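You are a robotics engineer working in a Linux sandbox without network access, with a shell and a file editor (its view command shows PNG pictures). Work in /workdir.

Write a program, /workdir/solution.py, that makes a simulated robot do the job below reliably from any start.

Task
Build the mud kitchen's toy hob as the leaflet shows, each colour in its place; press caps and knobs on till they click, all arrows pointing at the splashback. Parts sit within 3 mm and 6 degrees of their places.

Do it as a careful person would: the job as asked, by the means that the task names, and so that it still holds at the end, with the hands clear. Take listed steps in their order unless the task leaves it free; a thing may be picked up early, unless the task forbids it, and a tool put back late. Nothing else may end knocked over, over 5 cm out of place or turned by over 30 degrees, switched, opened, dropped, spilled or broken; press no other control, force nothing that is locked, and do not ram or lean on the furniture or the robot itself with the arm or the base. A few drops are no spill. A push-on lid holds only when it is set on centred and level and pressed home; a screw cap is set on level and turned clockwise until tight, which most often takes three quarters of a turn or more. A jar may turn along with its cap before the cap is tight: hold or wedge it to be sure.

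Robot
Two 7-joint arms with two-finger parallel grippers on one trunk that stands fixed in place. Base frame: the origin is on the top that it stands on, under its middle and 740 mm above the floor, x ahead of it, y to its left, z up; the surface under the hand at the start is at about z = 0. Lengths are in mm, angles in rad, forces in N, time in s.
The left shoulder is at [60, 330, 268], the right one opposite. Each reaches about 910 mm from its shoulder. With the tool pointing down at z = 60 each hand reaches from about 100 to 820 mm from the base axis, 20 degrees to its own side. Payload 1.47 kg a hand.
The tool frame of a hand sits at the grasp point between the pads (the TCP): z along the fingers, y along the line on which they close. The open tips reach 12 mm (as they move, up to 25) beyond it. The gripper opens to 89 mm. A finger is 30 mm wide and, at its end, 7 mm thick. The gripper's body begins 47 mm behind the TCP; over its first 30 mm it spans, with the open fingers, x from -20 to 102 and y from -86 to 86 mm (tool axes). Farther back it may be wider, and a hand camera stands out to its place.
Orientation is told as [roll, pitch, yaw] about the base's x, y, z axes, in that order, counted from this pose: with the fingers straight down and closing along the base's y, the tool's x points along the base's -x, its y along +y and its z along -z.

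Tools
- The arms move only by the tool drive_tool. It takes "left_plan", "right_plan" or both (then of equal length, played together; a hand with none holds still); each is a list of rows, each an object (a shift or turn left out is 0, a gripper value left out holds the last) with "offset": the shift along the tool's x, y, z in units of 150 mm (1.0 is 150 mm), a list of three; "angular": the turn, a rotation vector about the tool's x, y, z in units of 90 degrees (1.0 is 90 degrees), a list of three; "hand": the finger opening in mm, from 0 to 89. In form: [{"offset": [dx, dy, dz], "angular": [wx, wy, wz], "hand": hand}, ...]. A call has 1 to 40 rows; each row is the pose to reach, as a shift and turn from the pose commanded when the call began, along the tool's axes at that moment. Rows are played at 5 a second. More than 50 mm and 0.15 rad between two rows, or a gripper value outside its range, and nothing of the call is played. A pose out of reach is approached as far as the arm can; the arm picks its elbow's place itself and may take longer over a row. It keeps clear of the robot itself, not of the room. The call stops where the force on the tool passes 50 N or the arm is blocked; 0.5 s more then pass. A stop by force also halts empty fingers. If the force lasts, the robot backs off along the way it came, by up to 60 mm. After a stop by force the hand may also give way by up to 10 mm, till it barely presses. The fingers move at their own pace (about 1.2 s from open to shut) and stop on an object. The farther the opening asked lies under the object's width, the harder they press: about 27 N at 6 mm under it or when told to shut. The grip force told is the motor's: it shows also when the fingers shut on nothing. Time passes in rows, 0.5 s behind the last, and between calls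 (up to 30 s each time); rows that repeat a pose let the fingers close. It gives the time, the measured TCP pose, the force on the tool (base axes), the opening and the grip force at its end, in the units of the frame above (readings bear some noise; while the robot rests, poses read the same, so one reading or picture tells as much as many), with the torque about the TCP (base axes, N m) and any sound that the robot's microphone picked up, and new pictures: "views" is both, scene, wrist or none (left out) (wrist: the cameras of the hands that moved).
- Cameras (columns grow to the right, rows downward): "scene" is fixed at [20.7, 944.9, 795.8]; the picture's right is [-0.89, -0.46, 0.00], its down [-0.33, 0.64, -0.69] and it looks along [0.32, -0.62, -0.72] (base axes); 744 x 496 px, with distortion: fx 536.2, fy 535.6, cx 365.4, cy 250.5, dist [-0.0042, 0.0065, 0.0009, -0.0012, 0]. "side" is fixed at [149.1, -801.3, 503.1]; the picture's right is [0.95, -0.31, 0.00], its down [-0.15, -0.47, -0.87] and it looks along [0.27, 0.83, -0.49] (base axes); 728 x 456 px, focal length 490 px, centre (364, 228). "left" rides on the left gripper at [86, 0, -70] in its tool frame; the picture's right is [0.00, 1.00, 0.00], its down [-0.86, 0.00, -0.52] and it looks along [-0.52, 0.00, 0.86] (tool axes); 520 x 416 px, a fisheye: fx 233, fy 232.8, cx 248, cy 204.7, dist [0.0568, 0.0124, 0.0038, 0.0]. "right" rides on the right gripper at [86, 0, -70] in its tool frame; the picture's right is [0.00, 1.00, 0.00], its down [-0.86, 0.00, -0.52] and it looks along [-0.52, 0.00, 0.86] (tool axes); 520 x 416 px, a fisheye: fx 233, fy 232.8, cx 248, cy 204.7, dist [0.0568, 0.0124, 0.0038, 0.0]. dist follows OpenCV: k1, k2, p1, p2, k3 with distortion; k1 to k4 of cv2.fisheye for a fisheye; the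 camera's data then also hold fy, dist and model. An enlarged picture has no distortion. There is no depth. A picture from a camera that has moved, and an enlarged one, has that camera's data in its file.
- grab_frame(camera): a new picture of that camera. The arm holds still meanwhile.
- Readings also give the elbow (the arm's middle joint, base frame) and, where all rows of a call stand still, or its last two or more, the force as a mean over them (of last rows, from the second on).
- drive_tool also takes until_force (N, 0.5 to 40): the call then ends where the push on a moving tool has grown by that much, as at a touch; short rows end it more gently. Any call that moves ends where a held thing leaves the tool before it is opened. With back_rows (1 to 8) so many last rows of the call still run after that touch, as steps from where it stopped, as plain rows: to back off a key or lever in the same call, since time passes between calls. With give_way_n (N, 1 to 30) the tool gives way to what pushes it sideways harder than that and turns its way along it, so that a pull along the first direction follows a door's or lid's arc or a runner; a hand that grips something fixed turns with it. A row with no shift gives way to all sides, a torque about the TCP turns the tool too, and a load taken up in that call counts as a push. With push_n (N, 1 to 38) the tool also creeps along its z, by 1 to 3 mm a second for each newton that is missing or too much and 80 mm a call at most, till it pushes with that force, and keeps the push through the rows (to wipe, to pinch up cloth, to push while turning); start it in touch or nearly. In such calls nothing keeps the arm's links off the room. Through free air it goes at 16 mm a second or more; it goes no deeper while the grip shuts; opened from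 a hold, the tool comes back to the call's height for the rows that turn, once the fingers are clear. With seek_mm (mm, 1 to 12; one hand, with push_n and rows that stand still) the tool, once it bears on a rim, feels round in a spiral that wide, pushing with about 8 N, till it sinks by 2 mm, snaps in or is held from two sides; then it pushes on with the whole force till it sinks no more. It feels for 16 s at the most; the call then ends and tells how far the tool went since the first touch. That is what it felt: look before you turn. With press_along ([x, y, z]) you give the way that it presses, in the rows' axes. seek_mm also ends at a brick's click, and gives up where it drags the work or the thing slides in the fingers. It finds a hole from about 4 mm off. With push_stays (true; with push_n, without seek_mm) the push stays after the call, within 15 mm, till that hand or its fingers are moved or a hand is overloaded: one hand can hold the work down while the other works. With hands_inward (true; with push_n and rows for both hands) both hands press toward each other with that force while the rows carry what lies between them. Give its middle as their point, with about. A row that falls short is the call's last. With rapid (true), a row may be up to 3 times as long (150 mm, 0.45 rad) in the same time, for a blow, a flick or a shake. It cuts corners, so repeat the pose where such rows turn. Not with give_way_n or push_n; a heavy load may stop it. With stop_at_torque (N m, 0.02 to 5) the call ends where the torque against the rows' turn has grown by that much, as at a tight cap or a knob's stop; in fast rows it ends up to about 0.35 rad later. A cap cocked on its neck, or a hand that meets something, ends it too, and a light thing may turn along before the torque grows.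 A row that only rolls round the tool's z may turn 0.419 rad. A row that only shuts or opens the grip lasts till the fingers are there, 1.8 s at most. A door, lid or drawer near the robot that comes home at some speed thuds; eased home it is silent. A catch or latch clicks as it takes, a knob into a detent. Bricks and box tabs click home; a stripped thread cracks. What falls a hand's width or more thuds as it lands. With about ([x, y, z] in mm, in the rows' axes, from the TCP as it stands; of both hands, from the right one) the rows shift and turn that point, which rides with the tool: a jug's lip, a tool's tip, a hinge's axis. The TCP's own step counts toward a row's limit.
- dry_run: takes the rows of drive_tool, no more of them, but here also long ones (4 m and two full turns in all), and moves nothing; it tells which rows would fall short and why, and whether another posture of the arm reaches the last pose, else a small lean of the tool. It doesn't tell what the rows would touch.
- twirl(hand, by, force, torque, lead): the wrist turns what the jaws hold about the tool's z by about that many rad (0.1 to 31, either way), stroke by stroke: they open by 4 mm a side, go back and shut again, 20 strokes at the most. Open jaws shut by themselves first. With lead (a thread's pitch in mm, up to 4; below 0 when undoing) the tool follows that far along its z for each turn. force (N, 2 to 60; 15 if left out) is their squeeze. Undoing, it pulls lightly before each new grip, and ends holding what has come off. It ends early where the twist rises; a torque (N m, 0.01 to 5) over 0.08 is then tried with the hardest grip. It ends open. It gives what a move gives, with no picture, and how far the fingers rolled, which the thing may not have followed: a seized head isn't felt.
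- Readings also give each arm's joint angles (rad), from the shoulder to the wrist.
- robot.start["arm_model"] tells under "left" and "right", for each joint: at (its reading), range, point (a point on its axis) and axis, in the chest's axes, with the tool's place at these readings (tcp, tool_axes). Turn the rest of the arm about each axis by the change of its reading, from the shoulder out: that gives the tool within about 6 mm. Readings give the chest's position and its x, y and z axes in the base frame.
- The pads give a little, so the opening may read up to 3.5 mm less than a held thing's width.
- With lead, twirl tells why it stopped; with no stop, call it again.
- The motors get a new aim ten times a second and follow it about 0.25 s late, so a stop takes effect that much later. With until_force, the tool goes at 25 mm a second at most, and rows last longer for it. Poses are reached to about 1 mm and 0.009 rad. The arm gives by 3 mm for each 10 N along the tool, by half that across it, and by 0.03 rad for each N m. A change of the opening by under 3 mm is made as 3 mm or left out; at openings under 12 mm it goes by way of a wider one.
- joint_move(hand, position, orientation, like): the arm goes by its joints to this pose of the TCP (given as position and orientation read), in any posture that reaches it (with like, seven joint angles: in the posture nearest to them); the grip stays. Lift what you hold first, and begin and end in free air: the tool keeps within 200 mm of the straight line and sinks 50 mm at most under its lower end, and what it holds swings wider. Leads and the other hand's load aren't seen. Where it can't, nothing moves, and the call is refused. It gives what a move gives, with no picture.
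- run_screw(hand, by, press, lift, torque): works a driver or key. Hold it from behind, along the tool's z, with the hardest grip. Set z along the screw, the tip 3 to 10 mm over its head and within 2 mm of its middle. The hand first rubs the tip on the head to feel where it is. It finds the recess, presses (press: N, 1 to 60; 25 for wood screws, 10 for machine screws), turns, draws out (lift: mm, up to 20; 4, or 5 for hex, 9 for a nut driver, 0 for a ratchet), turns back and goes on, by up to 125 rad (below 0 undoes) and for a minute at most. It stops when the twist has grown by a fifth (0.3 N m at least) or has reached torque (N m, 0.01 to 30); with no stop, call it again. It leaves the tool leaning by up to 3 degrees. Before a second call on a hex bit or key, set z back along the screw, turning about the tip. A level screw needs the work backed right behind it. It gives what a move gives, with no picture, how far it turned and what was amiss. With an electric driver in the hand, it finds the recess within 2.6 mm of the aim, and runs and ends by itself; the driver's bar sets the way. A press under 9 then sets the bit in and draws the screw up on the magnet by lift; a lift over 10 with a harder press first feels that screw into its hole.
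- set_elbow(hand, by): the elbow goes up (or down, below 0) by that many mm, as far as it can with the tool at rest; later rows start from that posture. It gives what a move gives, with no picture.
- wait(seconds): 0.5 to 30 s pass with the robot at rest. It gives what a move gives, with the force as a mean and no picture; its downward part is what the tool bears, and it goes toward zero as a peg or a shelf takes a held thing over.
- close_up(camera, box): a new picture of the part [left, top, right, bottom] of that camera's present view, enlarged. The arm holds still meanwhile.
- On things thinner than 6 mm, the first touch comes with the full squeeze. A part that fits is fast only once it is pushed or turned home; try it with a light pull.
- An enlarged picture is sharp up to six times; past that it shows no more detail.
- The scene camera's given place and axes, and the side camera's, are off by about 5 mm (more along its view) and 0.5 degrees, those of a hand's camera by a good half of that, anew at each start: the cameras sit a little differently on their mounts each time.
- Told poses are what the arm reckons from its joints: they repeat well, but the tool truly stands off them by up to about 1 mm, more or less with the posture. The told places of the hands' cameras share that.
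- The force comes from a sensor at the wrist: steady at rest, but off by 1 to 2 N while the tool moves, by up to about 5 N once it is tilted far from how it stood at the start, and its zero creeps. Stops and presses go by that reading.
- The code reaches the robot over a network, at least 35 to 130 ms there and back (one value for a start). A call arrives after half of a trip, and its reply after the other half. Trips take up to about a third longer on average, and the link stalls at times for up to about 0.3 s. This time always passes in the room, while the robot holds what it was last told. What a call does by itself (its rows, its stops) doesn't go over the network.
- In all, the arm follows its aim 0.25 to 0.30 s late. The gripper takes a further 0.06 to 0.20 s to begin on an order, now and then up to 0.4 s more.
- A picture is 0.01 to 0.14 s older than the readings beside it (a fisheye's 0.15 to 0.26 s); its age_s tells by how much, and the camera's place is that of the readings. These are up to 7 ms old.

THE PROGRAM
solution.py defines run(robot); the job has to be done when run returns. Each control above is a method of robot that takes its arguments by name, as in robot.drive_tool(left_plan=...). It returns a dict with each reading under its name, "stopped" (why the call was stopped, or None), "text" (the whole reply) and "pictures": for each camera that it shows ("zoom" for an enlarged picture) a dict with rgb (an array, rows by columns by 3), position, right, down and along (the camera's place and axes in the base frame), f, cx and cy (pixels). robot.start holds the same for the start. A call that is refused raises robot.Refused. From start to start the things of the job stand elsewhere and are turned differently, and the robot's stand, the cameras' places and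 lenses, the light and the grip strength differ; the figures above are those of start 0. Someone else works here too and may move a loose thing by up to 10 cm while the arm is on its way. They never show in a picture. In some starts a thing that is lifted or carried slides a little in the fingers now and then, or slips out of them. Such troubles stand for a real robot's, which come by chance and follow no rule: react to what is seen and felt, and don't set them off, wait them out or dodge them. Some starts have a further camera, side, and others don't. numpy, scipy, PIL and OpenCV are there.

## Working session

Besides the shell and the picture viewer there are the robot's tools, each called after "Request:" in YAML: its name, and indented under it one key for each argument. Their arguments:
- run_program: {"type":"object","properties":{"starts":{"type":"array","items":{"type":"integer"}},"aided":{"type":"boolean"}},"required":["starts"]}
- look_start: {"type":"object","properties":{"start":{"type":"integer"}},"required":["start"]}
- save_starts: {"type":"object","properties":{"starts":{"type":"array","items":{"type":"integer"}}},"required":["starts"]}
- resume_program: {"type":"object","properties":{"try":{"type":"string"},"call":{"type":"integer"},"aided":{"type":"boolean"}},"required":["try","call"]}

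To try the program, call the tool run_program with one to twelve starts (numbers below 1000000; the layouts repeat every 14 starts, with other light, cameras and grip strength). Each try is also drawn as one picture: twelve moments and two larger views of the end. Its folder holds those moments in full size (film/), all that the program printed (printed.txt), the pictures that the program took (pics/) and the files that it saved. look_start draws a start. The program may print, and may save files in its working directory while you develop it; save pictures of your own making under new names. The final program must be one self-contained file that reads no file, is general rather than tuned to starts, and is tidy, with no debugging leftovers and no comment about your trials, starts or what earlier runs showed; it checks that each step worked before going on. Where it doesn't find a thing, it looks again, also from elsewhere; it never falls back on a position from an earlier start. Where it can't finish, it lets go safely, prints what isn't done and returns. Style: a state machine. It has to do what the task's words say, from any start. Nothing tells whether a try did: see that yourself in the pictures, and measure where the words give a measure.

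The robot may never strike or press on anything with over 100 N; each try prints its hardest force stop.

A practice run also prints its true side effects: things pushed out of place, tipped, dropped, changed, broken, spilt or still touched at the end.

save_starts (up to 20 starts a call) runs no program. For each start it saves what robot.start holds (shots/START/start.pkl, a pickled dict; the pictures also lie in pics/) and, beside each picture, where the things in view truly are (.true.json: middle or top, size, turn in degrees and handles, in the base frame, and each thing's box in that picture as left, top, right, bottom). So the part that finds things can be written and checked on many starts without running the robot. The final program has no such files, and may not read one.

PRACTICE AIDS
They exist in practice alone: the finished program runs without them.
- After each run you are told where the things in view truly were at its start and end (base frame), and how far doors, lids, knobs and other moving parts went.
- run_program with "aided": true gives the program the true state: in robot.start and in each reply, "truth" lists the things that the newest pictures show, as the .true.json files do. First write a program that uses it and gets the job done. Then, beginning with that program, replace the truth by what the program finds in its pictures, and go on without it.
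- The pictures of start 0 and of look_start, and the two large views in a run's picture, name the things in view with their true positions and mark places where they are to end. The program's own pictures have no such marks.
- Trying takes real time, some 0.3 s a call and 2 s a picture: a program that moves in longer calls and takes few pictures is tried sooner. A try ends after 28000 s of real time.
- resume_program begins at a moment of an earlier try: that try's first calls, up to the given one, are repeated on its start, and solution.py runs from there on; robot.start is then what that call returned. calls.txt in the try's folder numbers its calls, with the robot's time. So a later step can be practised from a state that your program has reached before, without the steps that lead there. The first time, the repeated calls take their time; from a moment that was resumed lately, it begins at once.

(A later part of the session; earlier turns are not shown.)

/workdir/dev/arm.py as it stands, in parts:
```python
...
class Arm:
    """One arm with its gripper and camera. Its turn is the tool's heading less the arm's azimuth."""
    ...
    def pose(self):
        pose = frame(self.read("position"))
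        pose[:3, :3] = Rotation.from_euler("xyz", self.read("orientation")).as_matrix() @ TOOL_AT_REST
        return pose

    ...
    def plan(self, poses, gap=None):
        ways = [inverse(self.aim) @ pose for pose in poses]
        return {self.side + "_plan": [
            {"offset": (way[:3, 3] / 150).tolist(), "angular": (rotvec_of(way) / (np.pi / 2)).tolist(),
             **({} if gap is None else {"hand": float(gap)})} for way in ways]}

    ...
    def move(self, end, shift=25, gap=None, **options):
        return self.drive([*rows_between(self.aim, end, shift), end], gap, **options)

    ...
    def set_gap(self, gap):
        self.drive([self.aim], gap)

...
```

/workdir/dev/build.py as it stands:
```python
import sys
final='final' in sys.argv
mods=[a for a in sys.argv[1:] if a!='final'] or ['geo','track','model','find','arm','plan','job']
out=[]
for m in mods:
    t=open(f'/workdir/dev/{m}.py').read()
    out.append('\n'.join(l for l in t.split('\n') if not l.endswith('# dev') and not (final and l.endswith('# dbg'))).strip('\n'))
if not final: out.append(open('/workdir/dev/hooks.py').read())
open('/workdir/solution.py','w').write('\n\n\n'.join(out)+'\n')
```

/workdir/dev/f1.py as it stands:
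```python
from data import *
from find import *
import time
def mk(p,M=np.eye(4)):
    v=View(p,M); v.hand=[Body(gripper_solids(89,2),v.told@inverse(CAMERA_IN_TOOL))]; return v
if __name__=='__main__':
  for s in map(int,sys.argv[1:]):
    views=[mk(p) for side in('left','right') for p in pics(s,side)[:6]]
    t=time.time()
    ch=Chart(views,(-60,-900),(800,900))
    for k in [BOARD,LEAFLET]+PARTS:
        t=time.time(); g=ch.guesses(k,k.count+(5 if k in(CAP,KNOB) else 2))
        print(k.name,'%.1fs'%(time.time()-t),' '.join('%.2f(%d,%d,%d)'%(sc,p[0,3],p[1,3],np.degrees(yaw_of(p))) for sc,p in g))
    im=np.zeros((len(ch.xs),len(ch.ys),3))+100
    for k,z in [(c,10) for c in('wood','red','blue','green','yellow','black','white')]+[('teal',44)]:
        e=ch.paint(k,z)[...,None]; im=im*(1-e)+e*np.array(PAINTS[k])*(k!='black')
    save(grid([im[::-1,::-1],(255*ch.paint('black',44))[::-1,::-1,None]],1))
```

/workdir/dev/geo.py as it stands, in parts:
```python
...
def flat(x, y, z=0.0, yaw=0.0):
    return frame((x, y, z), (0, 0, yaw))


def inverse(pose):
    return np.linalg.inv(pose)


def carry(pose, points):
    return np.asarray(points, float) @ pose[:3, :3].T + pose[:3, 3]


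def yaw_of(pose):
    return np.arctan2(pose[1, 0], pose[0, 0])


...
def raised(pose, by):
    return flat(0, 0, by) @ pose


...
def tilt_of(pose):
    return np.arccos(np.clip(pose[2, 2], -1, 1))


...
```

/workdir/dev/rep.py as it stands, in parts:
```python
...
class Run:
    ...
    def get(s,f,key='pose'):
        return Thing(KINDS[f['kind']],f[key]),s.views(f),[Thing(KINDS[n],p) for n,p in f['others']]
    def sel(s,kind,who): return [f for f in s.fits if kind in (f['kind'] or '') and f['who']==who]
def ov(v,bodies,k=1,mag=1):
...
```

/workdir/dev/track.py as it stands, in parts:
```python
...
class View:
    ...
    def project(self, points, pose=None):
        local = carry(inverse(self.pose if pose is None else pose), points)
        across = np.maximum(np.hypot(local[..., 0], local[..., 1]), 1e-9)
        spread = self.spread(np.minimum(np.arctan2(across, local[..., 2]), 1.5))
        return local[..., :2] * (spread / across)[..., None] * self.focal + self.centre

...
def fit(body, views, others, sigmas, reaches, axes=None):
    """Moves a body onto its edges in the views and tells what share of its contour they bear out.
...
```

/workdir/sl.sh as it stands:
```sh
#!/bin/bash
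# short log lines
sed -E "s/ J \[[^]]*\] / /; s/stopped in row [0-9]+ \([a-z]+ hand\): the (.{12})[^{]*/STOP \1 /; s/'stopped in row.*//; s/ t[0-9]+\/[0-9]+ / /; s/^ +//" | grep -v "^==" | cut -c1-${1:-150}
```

```bash
cd /workdir && ./sum.sh 019 | cut -c1-150
```

```text
019_start282 t1242/1396 min ratings {'look': 0.0, 'board': 0.66, 'in': 0.85, 'check': 0.85} press T14 T11 T0 T17 T14 T15 T14 T1
  78:red ring right hand out of reach, approached as far as the arm can: row 1 (row 1: the arm would mee
  80:red ring: the fingers didn't get round it
  526:splashback slid 0.9 (-1.1 -0.8 -4.5|0.1 3.4 0.1)
  528:splashback: it isn't level over its place
  575:knob panel: it slipped out of the fingers
  662:red collar: the fingers didn't get round it
  669:red collar: not where it was seen
  998:knob plan left lean -0.23 turns -24.35 -117.81 1.33 5
  1094:knob check 0.88 (0.3 0.1 2.3|0.1 0.0 0.3)
019_start284 t754/995 min ratings {'look': 0.9, 'board': 0.17, 'in': 0.64, 'check': 0.71} press
  122:blue ring slid 0.97 (0.2 0.2 4.7|-0.0 0.1 -0.0)
  131:blue ring seek [0.6, -10.7, 0.2]
  136:blue ring seek [-0.9, -4.6, 0.2]
  141:blue ring seek [-3.7, -10.7, 0.2]
  146:blue ring seek [-2.7, -10.8, 0.2]
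  150:blue ring: it doesn't go down
  154:blue ring: the board isn't where it was seen
  174:blue ring seek [-7.0, -8.4, 0.2]
  179:blue ring seek [-3.1, -8.1, 0.0]
  184:blue ring seek [0.1, -10.4, 0.2]
  189:blue ring seek [-0.4, -3.9, 0.0]
  193:blue ring: it doesn't go down
  197:blue ring: the board isn't where it was seen
  217:blue ring seek [-7.3, -5.0, 0.0]
  222:blue ring seek [-0.6, -8.4, 0.0]
  227:blue ring seek [1.1, -9.7, -0.1]
  232:blue ring seek [-2.0, -11.2, 0.1]
  236:blue ring: it doesn't go down
  259:blue ring: the board isn't where it was seen
  311:yellow ring: it slipped out of the fingers
  395:green ring: no way to bring it to its place
  439:green ring: no way to bring it to its place
  482:green ring: no way to bring it to its place
019_start287 t975/1567 min ratings {'look': 0.91, 'board': 0.09, 'in': 0.81, 'check': 0.83} press T17 T0 T15 T17
  500:splashback seek [-3.3, -6.0, -0.6]
  505:splashback seek [-1.9, -0.3, -0.2]
  510:splashback seek [-7.2, -6.1, -0.9]
  518:splashback check 0.97 (0.3 -1.6 3.8|1.6 1.2 -179.9)
  519:splashback: it doesn't sit true
  547:splashback seek [1.2, 1.0, -7.1]
  552:splashback seek [-1.2, 3.5, -7.2]
  557:splashback seek [-4.7, -3.5, -0.2]
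  562:splashback seek [0.4, -11.0, -0.5]
  566:splashback: it doesn't go down
  582:splashback seek [-0.3, 0.4, -6.9]
  587:splashback seek [-9.3, -6.2, -0.4]
  592:splashback seek [-6.1, 1.5, -1.0]
  597:splashback seek [-9.6, 0.6, -0.3]
  601:splashback: it doesn't go down
  605:splashback: the board isn't where it was seen
  625:splashback seek [-4.9, -2.8, -0.7]
  630:splashback seek [-7.0, -7.8, -0.4]
  635:splashback seek [-1.9, 2.5, -1.4]
  640:splashback seek [0.1, 3.5, -1.0]
  644:splashback: it doesn't go down
  659:splashback: it lies otherwise than it was seen
  666:splashback: it lies otherwise than it was seen
  682:splashback: the board isn't where it was seen
  702:splashback seek [-8.8, -3.4, -0.3]
019_start289 t1237/1361 min ratings {'look': 0.18, 'board': 0.18, 'in': 0.59, 'check': 0.74} press T0 T14 T12 T14 T9 T17 T15 T16
  79:red ring: the board isn't where it was seen
  230:cap slid 0.86 (-0.1 -0.2 -3.0|0.1 -0.1 0.0)
  395:cap check 0.74 (6.4 3.9 12.9|-16.7 -4.0 -19.2)
  396:cap: it doesn't sit true
  403:cap: it lies otherwise than it was seen
  410:cap: it lies otherwise than it was seen
  417:cap: not where it was seen
  422:cap right hand out of reach, approached as far as the arm can: row 5 (row 5: the arm is stretc
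  607:splashback seek [-1.7, 1.7, -7.2]
  642:knob panel slid 0.98 (-0.4 -0.4 -3.5|0.1 0.1 -0.0)
  794:green collar: it slipped out of the fingers
  834:green collar: it lies otherwise than it was seen
  837:green collar: no way to bring it to its place
  877:green collar: it lies otherwise than it was seen
  897:green collar slid 0.92 (1.0 -0.5 1.6|-2.5 -7.0 0.0)
  899:green collar: it isn't level over its place
  1110:knob seek [-1.5, -1.3, -8.9]
019_start295 t1205/1393 min ratings {'look': 0.34, 'board': 0.72, 'in': 0.7, 'check': 0.61} press T17 T20 T0 T15 T15 T11 T0
  169:yellow ring check 0.61 (1.9 2.9 -3.4|9.0 -1.3 160.3)
  170:yellow ring: it doesn't sit true
  177:yellow ring: it lies otherwise than it was seen
  422:cap check 0.81 (-7.8 -4.9 15.1|-21.6 4.0 169.4)
  423:cap: it doesn't sit true
  430:cap: it lies otherwise than it was seen
  437:cap: it lies otherwise than it was seen
  444:cap: it lies otherwise than it was seen
  457:cap: the fingers didn't get round it
  464:cap: it lies otherwise than it was seen
  471:cap: it lies otherwise than it was seen
  478:cap: it lies otherwise than it was seen
  485:cap: not where it was seen
  529:cap: it lies otherwise than it was seen
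  953:knob: it lies otherwise than it was seen
  999:knob seek [-0.5, -0.1, -7.3]
```

```bash
cd /workdir && sed -n "103,134p" runs/019_start284/log.txt | ./sl.sh 140; echo ------; sed -n "478,519p" runs/019_start287/log.txt | ./sl.sh 140
```

```text
##### blue ring (362.6 232.2 0.0|0.0 0.0 -2.3)
#80 dry every row is in reach
plan right lean -0.0 turns -4.03 0.48 1.3 0
#81 drive r n9  [362.9, 232.5, 100.3] F [-0.1, -0.5, 0.0] g 60.4 0.2  
look 0.9 (360.6 232.5 0.0|0.0 0.0 -2.3) (-2.0 0.1 0.0|0.0 0.0 0.0)
#84 drive r n5  [360.6, 232.7, 70.5] F [0.0, -0.3, 0.0] g 60.4 0.1  
#85 drive r n10 {'until_force': 8} [360.4, 232.7, 25.6] F [-0.1, -0.3, 0.0] g 60.4 0.1  
#86 drive r n1  [360.5, 232.7, 25.7] F [-0.1, -0.3, 0.2] g 46.4 27.3  
#87 drive r n6  [360.5, 232.3, 45.7] F [0.1, -0.2, -0.1] g 46.4 27.2  
#88 drive r n12  [365.9, 34.8, 98.5] F [0.1, -0.3, -0.2] g 46.4 26.4  
board 0.97 (333.4 -8.8 0.1|-0.1 -0.0 0.7)
#90 drive r n6  [393.8, 70.3, 98.2] F [-0.1, -0.5, -0.1] g 46.4 26.9  
#91 drive r n3 {'until_force': 8} [393.8, 70.1, 92.8] F [-0.3, -0.3, -0.4] g 46.4 26.8  
in hand 0.97 (0.2 0.2 4.7|-0.0 0.1 -0.0)
board 0.96 (333.3 -8.7 0.1|-0.0 -0.1 0.8)
#94 drive r n4  [392.8, 69.9, 81.3] F [-0.3, -0.1, -0.2] g 46.4 26.7  
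#95 drive r n17 {'until_force': 5} [392.9, 70.4, 58.2] F [0.2, -0.3, 0.7] g 46.4 26.5 STOP force on the {
touch (-0.3 0.4 3.0|0.1 0.1 0.2)
#96 drive r n2  [392.9, 70.4, 59.1] F [0.0, -0.3, -0.2] g 46.4 26.3  
#97 drive r n6 {'until_force': 8} [393.2, 70.7, 58.2] F [0.0, -0.4, 0.5] g 46.4 26.8 STOP force on the {
touch (-0.0 0.6 3.0|-0.2 -0.1 0.2)
#98 drive r n3 {'push_n': 6, 'seek_mm': 4} [393.5, 59.9, 58.3] F [3.8, 6.8, 4.5] g 46.4 26.6  {'the right tool went since the first touch': 
touch (2.2 -9.7 3.1|0.5 -0.4 0.4)
#99 drive r n2  [392.8, 58.4, 58.3] F [3.5, 5.0, 2.1] g 46.4 26.9  
#100 drive r n6 {'until_force': 8} [392.8, 58.4, 58.2] F [0.2, 0.0, 0.2] g 46.4 26.9 STOP force on the {
------
look 0.97 (462.5 -706.7 6.0|0.0 0.0 175.8) (0.1 -1.0 0.0|0.0 0.0 0.0)
#306 drive r n5  [461.9, -706.3, 115.9] F [0.5, -0.2, 0.2] g 23.6 0.0  
#307 drive r n10 {'until_force': 8} [461.7, -706.6, 70.2] F [0.5, -0.2, 0.3] g 23.6 0.0  
#308 drive r n1  [461.8, -706.6, 70.2] F [0.9, -0.3, 0.2] g 12.1 26.7  
#309 drive r n6  [461.6, -706.7, 90.9] F [0.5, 0.0, -1.3] g 12.1 27.1  
#310 drive r n20  [492.7, -255.7, 151.7] F [0.5, -0.2, -1.3] g 12.1 27.0  
board 0.92 (409.6 -260.0 -0.2|-0.0 0.3 3.2)
#312 drive r n7  [538.2, -253.4, 151.7] F [0.6, 0.1, -1.3] g 12.1 26.7  
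#313 drive r n10 {'until_force': 8} [538.3, -253.3, 107.9] F [0.6, 0.1, -1.3] g 12.1 27.0  
in hand 0.92 (-0.0 0.2 -0.2|-0.0 0.5 -0.0)
board 0.9 (409.5 -260.0 0.1|0.0 0.2 3.2)
#315 drive r n3  [538.6, -254.9, 100.7] F [0.9, 0.0, -1.2] g 12.1 27.0  
#316 drive r n12 {'until_force': 5} [538.8, -254.4, 88.1] F [0.0, 0.1, 0.9] g 12.1 26.9 STOP force on the {
touch (0.7 0.4 4.0|-0.0 -0.2 -0.2)
#317 drive r n2  [538.4, -254.3, 89.5] F [0.8, 0.3, -1.3] g 12.1 26.5  
#318 drive r n6 {'until_force': 8} [539.0, -254.1, 88.2] F [0.3, 0.1, 0.1] g 12.1 26.6 STOP force on the {
touch (0.4 0.6 4.1|-0.0 -0.2 -0.2)
#319 drive r n3 {'push_n': 6, 'seek_mm': 4} [535.9, -260.3, 87.6] F [8.3, 2.0, 1.0] g 12.1 26.9  {'the right tool went since the first touch
touch (6.8 -2.4 3.5|0.4 -0.5 -0.8)
#320 drive r n2  [534.8, -260.6, 87.8] F [7.6, 1.7, 0.2] g 12.1 27.3  
#321 drive r n6 {'until_force': 8} [535.2, -260.6, 87.5] F [1.3, 0.5, 0.3] g 12.1 26.8 STOP force on the {
touch (7.0 -3.6 3.4|-0.0 -0.5 -0.8)
#322 drive r n3 {'push_n': 6, 'seek_mm': 4} [533.5, -260.8, 87.3] F [1.5, 0.5, 0.1] g 12.1 27.2 stopped in row 3 (right hand): it sank and b
touch (7.2 -4.1 3.2|1.0 -0.6 -1.1)
#323 drive r n2  [533.6, -261.0, 88.6] F [1.6, -0.3, -1.6] g 12.1 27.1  
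#324 drive r n6 {'until_force': 8} [534.1, -260.9, 87.4] F [0.4, -0.2, 0.1] g 12.1 26.8 STOP force on the {
touch (7.3 -3.7 3.3|0.9 -0.6 -0.8)
#325 drive r n3 {'push_n': 6, 'seek_mm': 4} [526.8, -267.0, 86.4] F [6.4, -0.1, 3.6] g 12.4 27.5  {'the right tool went since the first touc
touch (12.5 -9.8 2.4|2.2 -0.2 0.2)
#326 drive r n1  [526.7, -266.9, 86.3] F [0.5, 0.2, 0.2] g 24.5 0.0  
#327 drive r n4  [523.1, -265.1, 106.6] F [0.7, 0.3, 0.0] g 24.5 0.1  
#328 drive r n3  [522.6, -265.6, 146.6] F [0.7, 0.2, 0.0] g 59.5 0.0  
board 0.74 (400.1 -270.2 0.5|0.1 0.2 2.8)
check 0.97 (0.3 -1.6 3.8|1.6 1.2 -179.9)
!!!! it doesn't sit true
```

```bash
cd /workdir && cat dev/track.py dev/rep.py dev/dbg.py dev/m8.py
```

```text
from geo import *  # dev
# ---------------------------------------------------------------- pictures

PAINTS = {
    "table": (108, 105, 108), "wood": (200, 168, 130), "copper": (160, 95, 58),
    "steel": (140, 135, 138), "hole": (70, 50, 35), "black": (42, 40, 42),
    "white": (200, 194, 194), "teal": (35, 110, 110), "oak": (140, 95, 60),
    "red": (165, 45, 40), "blue": (40, 70, 140), "yellow": (190, 145, 30),
    "green": (55, 120, 60), "robot": (0, 0, 0),
}
PAINT_INDEX = {name: index for index, name in enumerate(PAINTS)}
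PAINT_COLOURS = np.array(list(PAINTS.values()), float)
SHADE = 0.6             # how much light an upright face gets
CLOSE_IN = (5, 2.5, 1.2, 0.8)   # how far, round by round, edges are looked for beside a contour
IMAGE_CIRCLE = 1.12     # in focal lengths, where a fisheye's picture ends


def first_hit(bodies, eye, points):
    """Index of the body (-1: none), of its paint, and the light on it, in the direction of each point."""
    rays = unit(points - eye)
    depth = np.full(len(rays), np.inf)
    owner = np.full(len(rays), -1)
    paint = np.full(len(rays), PAINT_INDEX["table"])
    upward = np.ones(len(rays))
    for index, body in enumerate(bodies):
        local_eye, local_rays = carry(inverse(body.pose), eye), rays @ body.pose[:3, :3]
        for solid in body.solids:
            run, normal = solid.hit(local_eye, local_rays)
            nearer = run < depth
            depth[nearer], owner[nearer] = run[nearer], index
            paint[nearer], upward[nearer] = PAINT_INDEX[solid.paint], normal[nearer] @ body.pose[2, :3]
    return owner, paint, np.interp(upward, (0, 0.7), (SHADE, 1))


def tone(colours, table):
    """Lightness and chroma (its angle is the hue), both against the colour of the table."""
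    ratio = np.log((np.asarray(colours, np.float32) + 8) / (np.asarray(table, np.float32) + 8))
    return ratio.mean(-1), ratio @ np.exp(2j * np.pi / 3 * np.arange(3)).astype(np.complex64)


def likeness(paint, lightness, chroma):
    """From 0 to 1, how much a tone looks like the paint."""
    if paint == "black":
        return np.clip((-lightness - 0.15) / 0.5, 0, 1) * (np.abs(chroma) < 0.5)
    if paint == "white":
        return np.clip((lightness - 0.15) / 0.3, 0, 1) * (np.abs(chroma) < 0.25)
    ratio = chroma / tone(PAINTS[paint], PAINTS["table"])[1]
    return np.exp(-(np.log(np.abs(ratio) + 1e-6) / 1.0) ** 4 - (np.angle(ratio) / 0.4) ** 4)


class View:
    """A picture of a hand camera, whose frame is right, down, along."""

    def __init__(self, picture, mount=None, hand=()):
        self.rgb = np.asarray(picture["rgb"], np.float32)
        self.told = frame(picture["position"])
        axes = np.column_stack([picture[name] for name in ("right", "down", "along")])
        self.told[:3, :3] = Rotation.from_matrix(axes).as_matrix()
        self.pose = self.told if mount is None else self.told @ mount
        self.hand = list(hand)
        self.focal = np.array([picture["f"], picture.get("fy", picture["f"])])
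        self.centre = np.array([picture["cx"], picture["cy"]]) - 0.5
        self.size = np.array(self.rgb.shape[1::-1])
        self.fisheye = picture.get("model") == "fisheye"
        self.dist = picture.get("dist")

    @property
    def eye(self):
        return self.pose[:3, 3]

    def spread(self, angle):
        """How far from the picture's centre, in focal lengths, a ray at this angle shows."""
        if self.fisheye:
            return angle * np.polyval([*self.dist[::-1], 1.0], angle ** 2)
        return np.tan(angle)

    def project(self, points, pose=None):
        local = carry(inverse(self.pose if pose is None else pose), points)
        across = np.maximum(np.hypot(local[..., 0], local[..., 1]), 1e-9)
        spread = self.spread(np.minimum(np.arctan2(across, local[..., 2]), 1.5))
        return local[..., :2] * (spread / across)[..., None] * self.focal + self.centre

    def rays(self, pixels):
        plane = (pixels - self.centre) / self.focal
        angles = np.linspace(0, 1.5, 300)
        angle = np.interp(np.linalg.norm(plane, axis=-1), self.spread(angles), angles)[..., None]
        return np.concatenate([unit(plane) * np.sin(angle), np.cos(angle)], -1) @ self.pose[:3, :3].T

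    def holds(self, pixels, margin=1.0):
        inside = np.all((pixels >= margin) & (pixels <= self.size - 1 - margin), axis=-1)
        if self.fisheye:
            inside &= np.linalg.norm((pixels - self.centre) / self.focal, axis=-1) < IMAGE_CIRCLE
        return inside

    @cached_property
    def backdrop(self):
        """A quarter-size mask of what the hand doesn't hide, and the table's colour in it."""
        pixels = np.stack(np.meshgrid(*(np.arange(1.5, size, 4) for size in self.size)), -1)
        rays = self.rays(pixels)
        hidden = first_hit(self.hand, self.eye, self.eye + rays.reshape(-1, 3))[0] >= 0
        free = self.holds(pixels) & ~ndimage.binary_dilation(hidden.reshape(rays.shape[:2]), iterations=2)
        colours = sample(self.rgb, pixels)[free & (rays[..., 2] < -0.6)]
        greys = colours[np.ptp(colours, axis=1) < 0.25 * colours.max(1)]
        return free.astype(np.float32), np.median(greys, 0) if len(greys) else PAINTS["table"]


def sample(image, pixels, border=cv2.BORDER_REPLICATE):
    pixels = np.asarray(pixels, np.float32)
    return cv2.remap(image, pixels[..., 0], pixels[..., 1], cv2.INTER_LINEAR, borderMode=border)


# ---------------------------------------------------------------- fitting shapes to pictures

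class Edges:
    """The contour points of a body that a view shows, each paired with an edge in the picture."""

    def __init__(self, view, body, others, reach):
        self.view = view
        eye = carry(inverse(body.pose), view.eye)
        spacing = (3.0 if view.fisheye else 6.0) / view.focal[0]
        pieces = [solid.outline(eye, spacing) for solid in body.solids]
        local, along, outward = (np.concatenate(column) for column in zip(*pieces))
        paint = np.repeat([PAINT_INDEX[solid.paint] for solid in body.solids],
                          [len(piece[0]) for piece in pieces])
        points = carry(body.pose, local)
        along, outward = along @ body.pose[:3, :3].T, outward @ body.pose[:3, :3].T
        pixel_size = np.linalg.norm(points - view.eye, axis=1)[:, None] / view.focal[0]
        nudge = outward * np.maximum(1.5 * pixel_size, 0.6)
        keep = np.nonzero(view.holds(view.project(points), 4))[0]
        probes = np.concatenate([(points + times * nudge)[keep] for times in (-1, 1, 2.5)])
        owner, shown, light = first_hit([body, *others, *view.hand], view.eye, probes)
        inside, outside, farther = shown.reshape(3, -1)
        colours = (PAINT_COLOURS[shown] * light[:, None]).reshape(3, -1, 3)
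        change = colours[1] - colours[0]
        clear = ((owner[:len(keep)] == 0) & (inside == paint[keep]) & (outside != inside)
                 & (outside == farther) & (outside != PAINT_INDEX["robot"])
                 & (np.linalg.norm(change, axis=1) > 25))
        keep = keep[clear]
        self.local, self.pixel_size = local[keep], pixel_size[keep, 0]
        points = points[keep]
        self.pixels = view.project(points)
        tangent = unit(view.project(points + 0.1 * along[keep]) - self.pixels)
        self.normal = tangent[:, ::-1] * [1, -1]
        away = view.project(points + 0.1 * outward[keep]) - self.pixels
        self.normal *= np.sign(np.sum(self.normal * away, 1))[:, None]
        self.offset, self.strength = np.zeros(len(keep)), np.zeros(len(keep))
        if len(keep):
            self.search(tangent, change[clear], reach)
        self.noise = np.hypot(0.15, 0.5 * self.pixel_size)
        self.weights = (self.strength > 0.08) / self.noise ** 2

    def search(self, tangent, change, reach):
        """Looks across the contour for the step in colour that its two paints should make."""
        half = 20
        step = np.maximum(reach / self.pixel_size, 2.0) / half
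        across = np.arange(-half, half + 1) * step[:, None]
        width = np.maximum(step, 0.8)[:, None]
        gauge = change - 0.75 * change.mean(1, keepdims=True)
        gauge /= np.sum(gauge * change, 1, keepdims=True)
        response = np.zeros(across.shape)
        for sideways in (-1.2, 0.0, 1.2):
            for sign in SIGNS:
                pixels = ((self.pixels + sideways * tangent)[:, None]
                          + (across + sign * width)[..., None] * self.normal[:, None])
                response += sign * np.einsum("nsc,nc->ns", sample(self.view.rgb, pixels), gauge) / 3
        response = ndimage.gaussian_filter1d(response, 1.0, axis=1)
        nearness = np.exp(-0.5 * (np.arange(-half, half + 1) / half) ** 2)
        peaks = (response[:, 1:-1] >= response[:, :-2]) & (response[:, 1:-1] > response[:, 2:])
        best = np.argmax(np.where(peaks, (response * nearness)[:, 1:-1], -1), axis=1) + 1
        rows = np.arange(len(best))
        before, at, after = (response[rows, best + k] for k in (-1, 0, 1))
        between = np.clip(0.5 * (after - before) / np.maximum(2 * at - before - after, 1e-6), -1, 1)
        self.offset = (best - half + between) * step
        self.strength = np.where(peaks[rows, best - 1], at, 0.0)

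    def misses(self, pose, camera=None):
        """In mm, how far the picture's edges lie outside the contour of the body at pose."""
        moved = self.view.project(carry(pose, self.local), camera) - self.pixels
        return (self.offset - np.sum(moved * self.normal, 1)) * self.pixel_size

    def agree(self, pose):
        return (self.weights > 0) & (np.abs(self.misses(pose)) < 0.3 + 1.5 * self.noise)


def robust_solve(residuals, start, sigmas, weights, tolerance):
    """Least squares that ignores residuals far beyond tolerance; sigmas hold the answer near 0."""
    free = np.nonzero(sigmas)[0]
    base = residuals(start)
    slopes = np.column_stack([(residuals(start + step) - base) / 0.001
                              for step in np.diag(sigmas)[free] * 0.001])
    scaled = start[free] / sigmas[free]
    base = base - slopes @ scaled
    for scale in np.geomspace(4, 1, 8) * tolerance:
        trust = weights / (1 + ((base + slopes @ scaled) / scale) ** 2) ** 2
        normal = slopes.T @ (slopes * trust[:, None]) + np.eye(len(free))
        scaled = np.linalg.solve(normal, -slopes.T @ (trust * base))
    answer = np.zeros(len(sigmas))
    answer[free] = scaled * sigmas[free]
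    return answer


def fit(body, views, others, sigmas, reaches, axes=None):
    """Moves a body onto its edges in the views and tells what share of its contour they bear out.

    sigmas say how freely it may shift along and turn about the given axes (else its own).
    """
    axes = body.pose if axes is None else axes
    rest = inverse(axes) @ body.pose
    sigmas, change, found = np.array(sigmas, float), np.zeros(6), []

    def moved(by):
        return axes @ frame(by[:3], by[3:]) @ rest

    for reach in reaches:
        found = [Edges(view, body, others, reach) for view in views]
        if not any(len(edges.local) for edges in found):
            return 0.0
        change = robust_solve(lambda by: np.concatenate([edges.misses(moved(by)) for edges in found]),
                              change, sigmas, np.concatenate([edges.weights for edges in found]),
                              max(reach / 2, 0.6))
        body.pose = moved(change)
    agree = np.concatenate([edges.agree(body.pose) for edges in found])
    return agree.sum() / (len(agree) + 5)


def refit(body, views, others, near, far, axes=None):
    """Fits with the near sigmas, and where that leaves doubt also searches wider with the far ones."""
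    start = body.pose
    rating = fit(body, views, others, near, CLOSE_IN, axes)
    if rating < 0.75:
        trial = Body(body.solids, start)
        better = fit(trial, views, others, far, (14, 9, *CLOSE_IN), axes)
        if better > rating + 0.05:
            body.pose, rating = trial.pose, better
    return rating
from dbg import *
import pickle
class Run:
    def __init__(s,name):
        s.dir=glob.glob(f'/workdir/runs/{name}*')[0]; s.fits=pickle.load(open(s.dir+'/fits.pkl','rb'))
        s.files=[f for f in sorted(glob.glob(s.dir+'/pics/*.png'),key=lambda f:int(os.path.basename(f).split('_')[0])) if not os.path.basename(f).startswith('000')]
    def views(s,f):
        out=[]
        for n,pose,tool,gap in f['views']:
            v=View(load(s.files[n-1])); v.pose=pose; v.hand=[Body(gripper_solids(gap,1.5),tool)]; out.append(v)
        return out
    def get(s,f,key='pose'):
        return Thing(KINDS[f['kind']],f[key]),s.views(f),[Thing(KINDS[n],p) for n,p in f['others']]
    def sel(s,kind,who): return [f for f in s.fits if kind in (f['kind'] or '') and f['who']==who]
def ov(v,bodies,k=1,mag=1):
    im=cv2.resize(v.rgb,None,fx=k,fy=k,interpolation=cv2.INTER_CUBIC).clip(0,255).astype(np.uint8)
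    for b,o in bodies:
        e=Edges(v,b,o,2); ok=e.agree(b.pose) if len(e.local) else []
        for p,n,f,g,w in zip(e.pixels,e.normal,e.offset,ok,e.weights):
            a=((p+.5)*k-.5).round().astype(int).tolist(); c=((p+n*f*mag+.5)*k-.5).round().astype(int).tolist()
            cv2.line(im,a,c,(255,0,0) if w else (0,0,255)); cv2.circle(im,a,1,(0,255,0) if g else (255,0,255),-1)
    return im
from f1 import *
def overlay(view,body,others=(),size=300,reach=2,pad=10):
    e=Edges(view,body,list(others),reach)
    px=view.project(body.corners); lo,hi=px.min(0)-pad,px.max(0)+pad
    c=(lo+hi)/2; k=size/max(hi-lo)
    A=np.array([[k,0,size/2-k*c[0]],[0,k,size/2-k*c[1]]])
    im=cv2.warpAffine(view.rgb,A,(size,size),flags=cv2.INTER_CUBIC).clip(0,255).astype(np.uint8)
    ok=e.agree(body.pose) if len(e.local) else []
    for p,n,o,g,w in zip(e.pixels,e.normal,e.offset,ok,e.weights):
        a=A@[*p,1]; b=A@[*(p+n*o),1]
        cv2.line(im,tuple(a.round().astype(int).tolist()),tuple(b.round().astype(int).tolist()),(255,0,0) if w else (0,0,255),1)
        cv2.circle(im,tuple(a.round().astype(int).tolist()),1,(0,255,0) if g else (255,0,255),-1)
    return im
KINDS={k.name:k for k in [s.kind for s in LEAFLET_STEPS]+[BOARD,LEAFLET]}
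from rep import *
np.set_printoptions(precision=1,suppress=True,legacy="1.25",linewidth=200)
import collections
for name in sys.argv[1:]:
    R=Run(name); S=collections.defaultdict(list)
    for i,f in enumerate(R.fits):
        if f['kind'] is None: continue
        key=f['kind'].split()[-1]+' '+f['who']
        if len(S[key])>=6: continue
        b,vs,o=R.get(f,'before'); q=fit(b,vs,o,f['sigmas'],f['reaches'],f['axes'])
        S[key].append((f['rating'],q,np.linalg.norm(b.place-f['pose'][:3,3]),b.place[2]-b.kind.seat))
    for k,v in sorted(S.items()):
        v=np.array(v); print(k,'old %.2f/%.2f new %.2f/%.2f moved %.1f'%(v[:,0].min(),v[:,0].mean(),v[:,1].min(),v[:,1].mean(),v[:,2].max()),v[:,3] if 'check' in k or 'release' in k else '')
```

```bash
cd /workdir && sed -n "158,178p;408,423p" runs/019_start295/log.txt | ./sl.sh 120; echo ------; sed -n "383,396p" runs/019_start289/log.txt | ./sl.sh 120; for d in runs/019*; do grep -A12 "#####.* ring" $d/log.txt | grep -E "n1 " | awk '{printf "%s/%s ", $(NF>0?14:1),$15}' | cut -c1-100; grep "in hand" $d/log.txt | sed -E 's/.*\(\S+ \S+ (\S+)\|.*/\1/' | tr '\n' ' '; echo; done
```

```text
board 0.96 (342.4 -143.6 0.2|0.0 0.1 -178.9)
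#115 drive r n3  [280.8, -66.8, 85.8] F [-0.1, -0.2, -0.3] g 58.0 26.5  
#116 drive r n17 {'until_force': 5} [280.8, -66.8, 59.1] F [-0.3, -0.4, 0.2] g 58.0 26.0 STOP force on the {
touch (0.7 -0.1 -0.4|0.1 0.2 0.2)
#117 drive r n1  [280.8, -66.8, 59.0] F [-0.2, 0.0, -0.4] g 69.8 0.0  
#118 drive r n4  [280.5, -66.2, 84.4] F [0.0, -0.1, -0.3] g 69.8 0.1  
#119 drive r n3  [280.8, -66.5, 124.9] F [-0.1, -0.3, -0.1] g 69.8 0.1  
board 0.92 (342.4 -143.8 0.0|0.1 -0.0 -179.0)
check 0.61 (1.9 2.9 -3.4|9.0 -1.3 160.3)
!!!! it doesn't sit true
#122 dry every row is in reach
plan right lean 2.92 turns 11.35 0.89 1.29 0
#123 drive r n7  [280.6, -65.5, 133.1] F [0.0, -0.2, -0.1] g 69.8 0.0  
look 0.7 (280.6 -66.1 34.3|-0.5 0.1 -18.7) (1.2 4.8 3.0|-9.5 1.4 -0.1)
!!!! it lies otherwise than it was seen
#272 drive r n4 {'until_force': 8} [371.9, -65.1, 93.8] F [-0.1, -0.3, -0.1] g 37.4 25.7  
in hand 0.89 (-0.3 0.7 0.4|-0.0 0.0 -0.0)
board 0.97 (342.5 -143.5 0.4|0.0 -0.1 -178.9)
#275 drive r n3  [371.8, -65.0, 87.3] F [-0.1, 0.1, -0.2] g 37.4 25.8  
#276 drive r n10 {'until_force': 5} [372.2, -65.1, 75.4] F [0.1, -0.1, 0.5] g 37.4 26.5 STOP force on the {
touch (-0.2 -0.0 1.5|0.1 -0.1 0.1)
#277 drive r n1  [372.2, -65.1, 75.4] F [0.3, 0.2, -0.3] g 49.7 0.1  
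#278 drive r n4  [372.3, -65.2, 99.9] F [0.1, 0.1, -0.2] g 49.7 0.1  
#279 drive r n3  [372.8, -65.2, 140.5] F [0.0, 0.2, -0.3] g 59.8 0.0  
board 0.97 (342.1 -143.7 0.3|-0.0 -0.1 -179.0)
check 0.81 (-7.8 -4.9 15.1|-21.6 4.0 169.4)
!!!! it doesn't sit true
------
in hand 0.9 (-0.4 -1.1 -0.4|-0.0 0.0 -0.0)
board 0.96 (405.5 39.2 -0.1|0.1 -0.1 0.3)
#258 drive r n3  [374.5, -38.5, 87.4] F [-0.5, 0.2, 0.0] g 37.6 21.3  
#259 drive r n10 {'until_force': 5} [375.0, -38.3, 76.1] F [-0.3, 0.0, 1.3] g 37.6 21.2 STOP force on the {
touch (0.2 0.3 1.6|-0.1 -0.3 0.2)
#260 drive r n1  [375.0, -38.3, 76.0] F [-0.2, 0.1, 0.4] g 49.6 0.1  
#261 drive r n4  [374.7, -39.0, 101.3] F [-0.4, -0.1, 0.4] g 50.0 0.2  
#262 drive r n3  [374.8, -38.4, 141.1] F [-0.3, 0.0, 0.5] g 59.7 0.1  
board 0.97 (405.6 39.4 -0.1|0.1 -0.1 0.3)
check 0.74 (6.4 3.9 12.9|-16.7 -4.0 -19.2)
!!!! it doesn't sit true
47.6/25.5 
-0.2 -0.3 -0.1 -0.3 0.3 -0.2 -0.4 0.1 -0.8 -0.3 -4.5 -0.0 0.4 -0.2 -0.1 0.2 0.2 0.3 -0.1 -0.7 0.4 
46.4/27.3 56.9/23.2 88.8/0.0 88.8/0.0 
-0.5 4.7 -0.2 0.4 0.1 -0.2 
48.0/23.9 56.1/27.5 46.5/27.3 
0.1 0.2 0.1 0.0 0.3 0.3 0.6 -1.0 -0.3 -0.4 -0.2 -1.1 -1.2 0.6 -1.2 1.8 
57.6/21.3 46.4/19.3 58.0/22.1 46.7/20.6 
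-1.9 -0.0 -0.3 -0.7 -3.0 -0.6 -0.5 -0.4 0.7 -1.0 -0.8 -0.5 -3.5 -0.2 -0.1 0.1 1.6 -0.5 -0.2 -0.6 -0.7 -0.6 
47.5/24.6 58.0/26.0 47.2/23.0 
0.7 0.1 -0.3 -0.2 0.1 0.2 0.4 0.6 0.4 0.4 -0.5 -0.7 -0.1 0.8 0.3 0.4 0.4 0.3 0.3 -1.0 -0.5 0.7 
```

```bash
cd /workdir/dev && cat > v1.py <<'E'
from rep import *
def tile(R,f,size=330,key='pose'):
    b,vs,o=R.get(f,key); v=vs[-1]
    return cv2.resize(ov(v,[(b,o)],k=size/v.rgb.shape[1]),(size,size))
if __name__=='__main__':
    T=[]
    R=Run('019_start284'); T.append(tile(R,R.sel('blue ring','line_up')[0]))
    R=Run('019_start295'); T.append(tile(R,R.sel('yellow ring','check')[0]))
    f=[f for f in R.sel('cap','check') if tilt_of(f['pose'])>0.2][0]; T.append(tile(R,f))
    R=Run('019_start289'); f=[f for f in R.sel('cap','check') if tilt_of(f['pose'])>0.1][0]; T.append(tile(R,f))
    cv2.imwrite('/tmp/a.png',np.hstack(T)[...,::-1])
E
python3 v1.py
```

```text
Traceback (most recent call last):
  File "/workdir/dev/v1.py", line 9, in <module>
    f=[f for f in R.sel('cap','check') if tilt_of(f['pose'])>0.2][0]; T.append(tile(R,f))
      ~~~~~~~~~~~~~~~~~~~~~~~~~~~~~~~~~~~~~~~~~~~~~~~~~~~~~~~~~~~^^^
IndexError: list index out of range
```

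View /tmp/a.png

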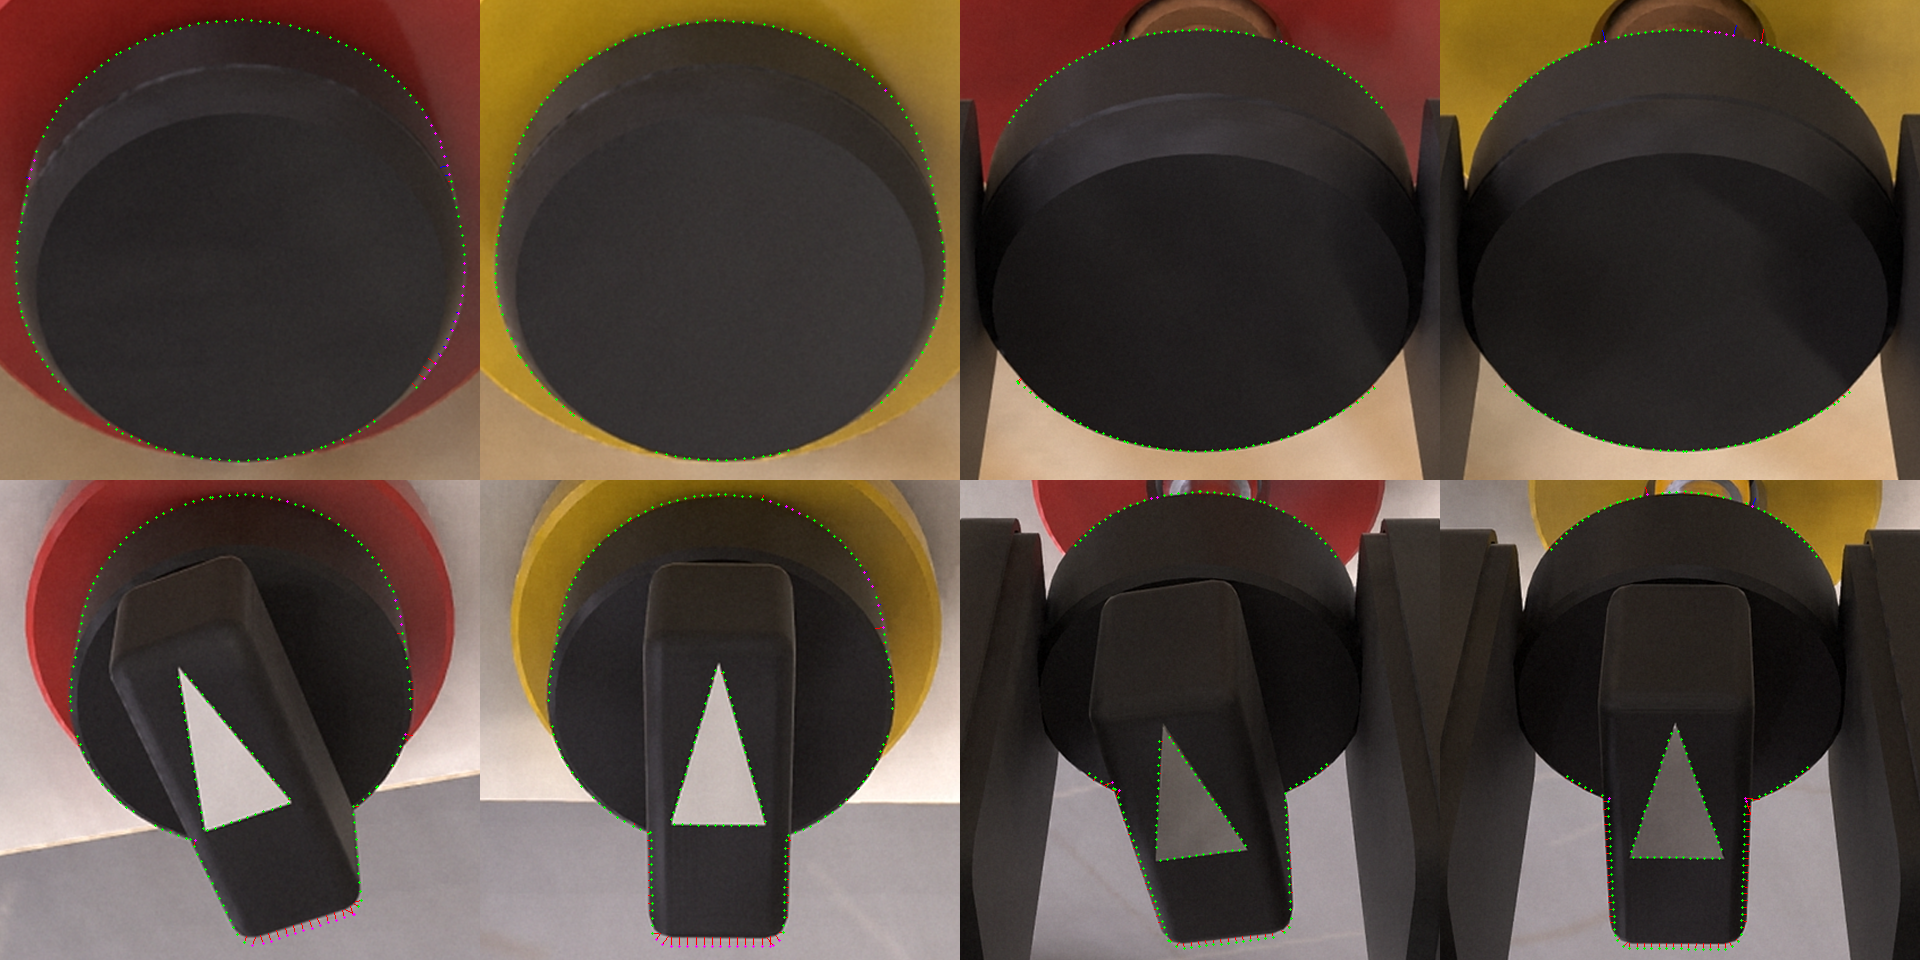

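```bash
cd /workdir/dev && cat > v1.py <<'E'
from rep import *
def tile(R,f,size=300,key='pose'):
    b,vs,o=R.get(f,key); v=vs[-1]
    return cv2.resize(ov(v,[(b,o)],k=size/v.rgb.shape[1]),(size,size))
def worst(R,kind,who): return min(R.sel(kind,who),key=lambda f:f['rating'])
if __name__=='__main__':
    T=[]
    R=Run('019_start284'); T.append(tile(R,R.sel('blue ring','line_up')[0]))
    R=Run('019_start295'); T.append(tile(R,R.sel('yellow ring','check')[0]))
    f=worst(R,'cap','check'); print(f['rating']); T.append(tile(R,f))
    R=Run('019_start289'); f=worst(R,'cap','check'); print(f['rating']); T.append(tile(R,f))
    cv2.imwrite('/tmp/a.png',np.hstack(T)[...,::-1])
E
rm /tmp/a.png; python3 v1.py
```

```text
0.6384976525821596
0.6938775510204082
```

View /tmp/a.png

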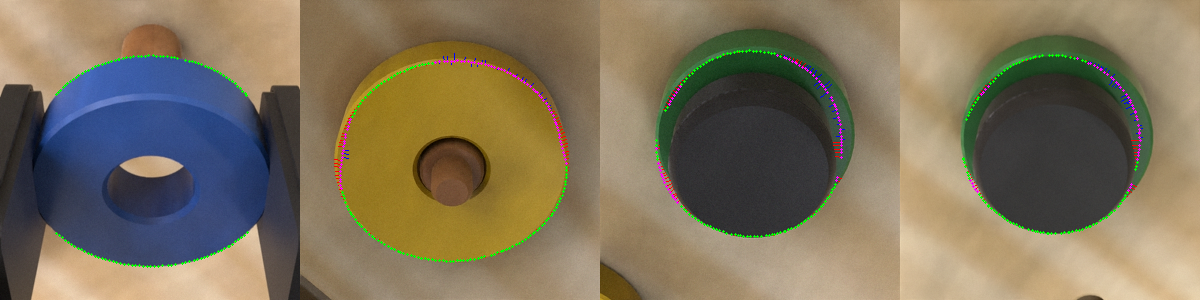

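```bash
cd /workdir/dev && cat > v2.py <<'E'
from rep import *
np.set_printoptions(precision=1,suppress=True,legacy="1.25",linewidth=200)
T=[]
for name,k in (('019_start284',0),('019_start284',1),('019_start295',0)):
    R=Run(name); f=R.sel('blue ring','line_up')[k]; b,vs,o=R.get(f); v=vs[-1]; s=400/v.rgb.shape[1]
    im=cv2.resize(v.rgb,(400,400)).clip(0,255).astype(np.uint8)
    a=np.linspace(0,2*np.pi,40)
    for key,c in (('pose',(0,255,0)),('before',(255,0,0))):
        for z in (1,12.55):
            for p in v.project(carry(f[key],np.c_[24*np.cos(a),24*np.sin(a),0*a+z])): cv2.circle(im,tuple(((p+.5)*s).astype(int).tolist()),1,c,-1)
    T.append(im); tool=v.hand[0].pose
    print(name,(inverse(tool)@f['pose'])[:3,3],'cam in tool',(inverse(tool)@v.pose)[:3,3],'told',(inverse(tool)@v.told)[:3,3],v.focal,vs[0].focal)
    for sel in ([vs[0]],[vs[1]]):
        b.pose=f['before']; q=fit(b,sel,o,f['sigmas'],f['reaches'],f['axes']); print('  ',round(q,2),(b.pose-f['before'])[:3,3])
cv2.imwrite('/tmp/a.png',np.hstack(T)[...,::-1])
E
rm /tmp/a.png; python3 v2.py; grep -h "^mount\|^calib" ../runs/019_start284/log.txt
```

```text
019_start284 [ 0.1  0.  21. ] cam in tool [ 89.3   1.1 -73. ] told [ 86.6   0.1 -70.3] [1014.8 1014.8] [233.  232.8]
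   0.92 [-0.6 -0.3  3.7]
   0.96 [0.  0.3 4.8]
019_start284 [-0.2  0.2 21.1] cam in tool [ 89.1   1.2 -72.9] told [ 86.3   0.2 -70.3] [978.4 978.4] [233.  232.8]
   0.92 [-0.4 -0.7 -0.8]
   0.96 [-0.  -0.3 -0.1]
019_start295 [-0.1 -0.3 26.2] cam in tool [ 85.4  -0.3 -67.7] told [ 86.   -0.4 -70. ] [966.2 966.2] [233.  232.8]
   0.9 [-0.6  0.2 -0.4]
   0.94 [-0.2  0.3  0.1]
calibration [0.98, 0.99, 0.97, 0.96]
mount right (1.0 -1.0 -3.7|-0.4 0.0 -0.3) (332.9 -8.5 0.0|0.0 0.0 0.7)
calibration [0.98, 0.97, 0.98, 0.93]
mount left (-0.4 -0.2 5.6|0.3 0.1 0.0) (335.0 -9.4 0.0|0.0 0.0 0.6)
```

View /tmp/a.png

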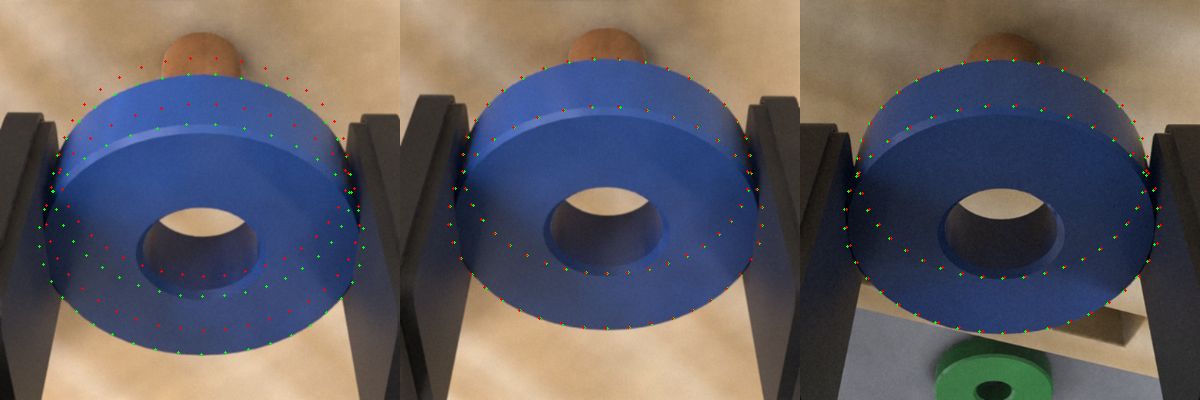

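```bash
cd /workdir && cat dev/e5.py; cat > dev/e7.py <<'E'
def run(robot):
    robot=robot
    R=Arm(robot,'right'); R.set_gap(2)
    top=R.aim; z0=84.2
    def truth(tag):
        r=robot.robot.drive_tool(**R.plan([R.aim]),views='wrist')
        for t in r.get('truth',[]):
            if 'splash' in str(t) or 'hob' in str(t): print(tag,t)
    truth('t0')
    def probe(dx,dy,yaw):
        p=top@flat(dx,dy,0,np.radians(yaw))
        R.move(raised(p,z0+9-p[2,3]),5)
        R.move(raised(p,z0-3-p[2,3]),2,until_force=3)
        got=inverse(top)@R.pose
        h=R.pose[2,3]-z0
        R.move(raised(R.aim,z0+16-R.aim[2,3]),5)
        if 1.5<h<6:
            q=top@flat(0,8,0); R.move(q,5); R.move(raised(q,z0+10-q[2,3]),2,until_force=8); R.move(q,5)
        R.move(top,5)
        return '(%.1f %.1f %.2f)%.1f'%(got[0,3],got[1,3],np.degrees(yaw_of(got)),h)
    print('along',*[probe(d,0,0) for d in (-4,-3,-2,-1,0,1,2,3,4)])
    print('side',*[probe(0,d,0) for d in (-3,-2,-1,1,2,3)])
    print('yaw',*[probe(0,0,d) for d in (-.8,-.4,.4,.8)])
E
python3 dev/build.py geo track model find arm e7
```

```text
def run(robot):
    a=Arm(robot,'left')
    a.move(raised(a.aim,3))
    d=a.aim[:3,:3].T@[0,0,-1]
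    r=robot.drive_tool(**a.plan([a.aim]*3),push_n=6,seek_mm=4,press_along=d.tolist()); log(r['text'][:700]); a.reading=r
    a.aim=a.pose
    for k in range(3): a.bear(raised(a.aim,1.5))
    a.set_gap(43); a.rise(30); a.look()
```

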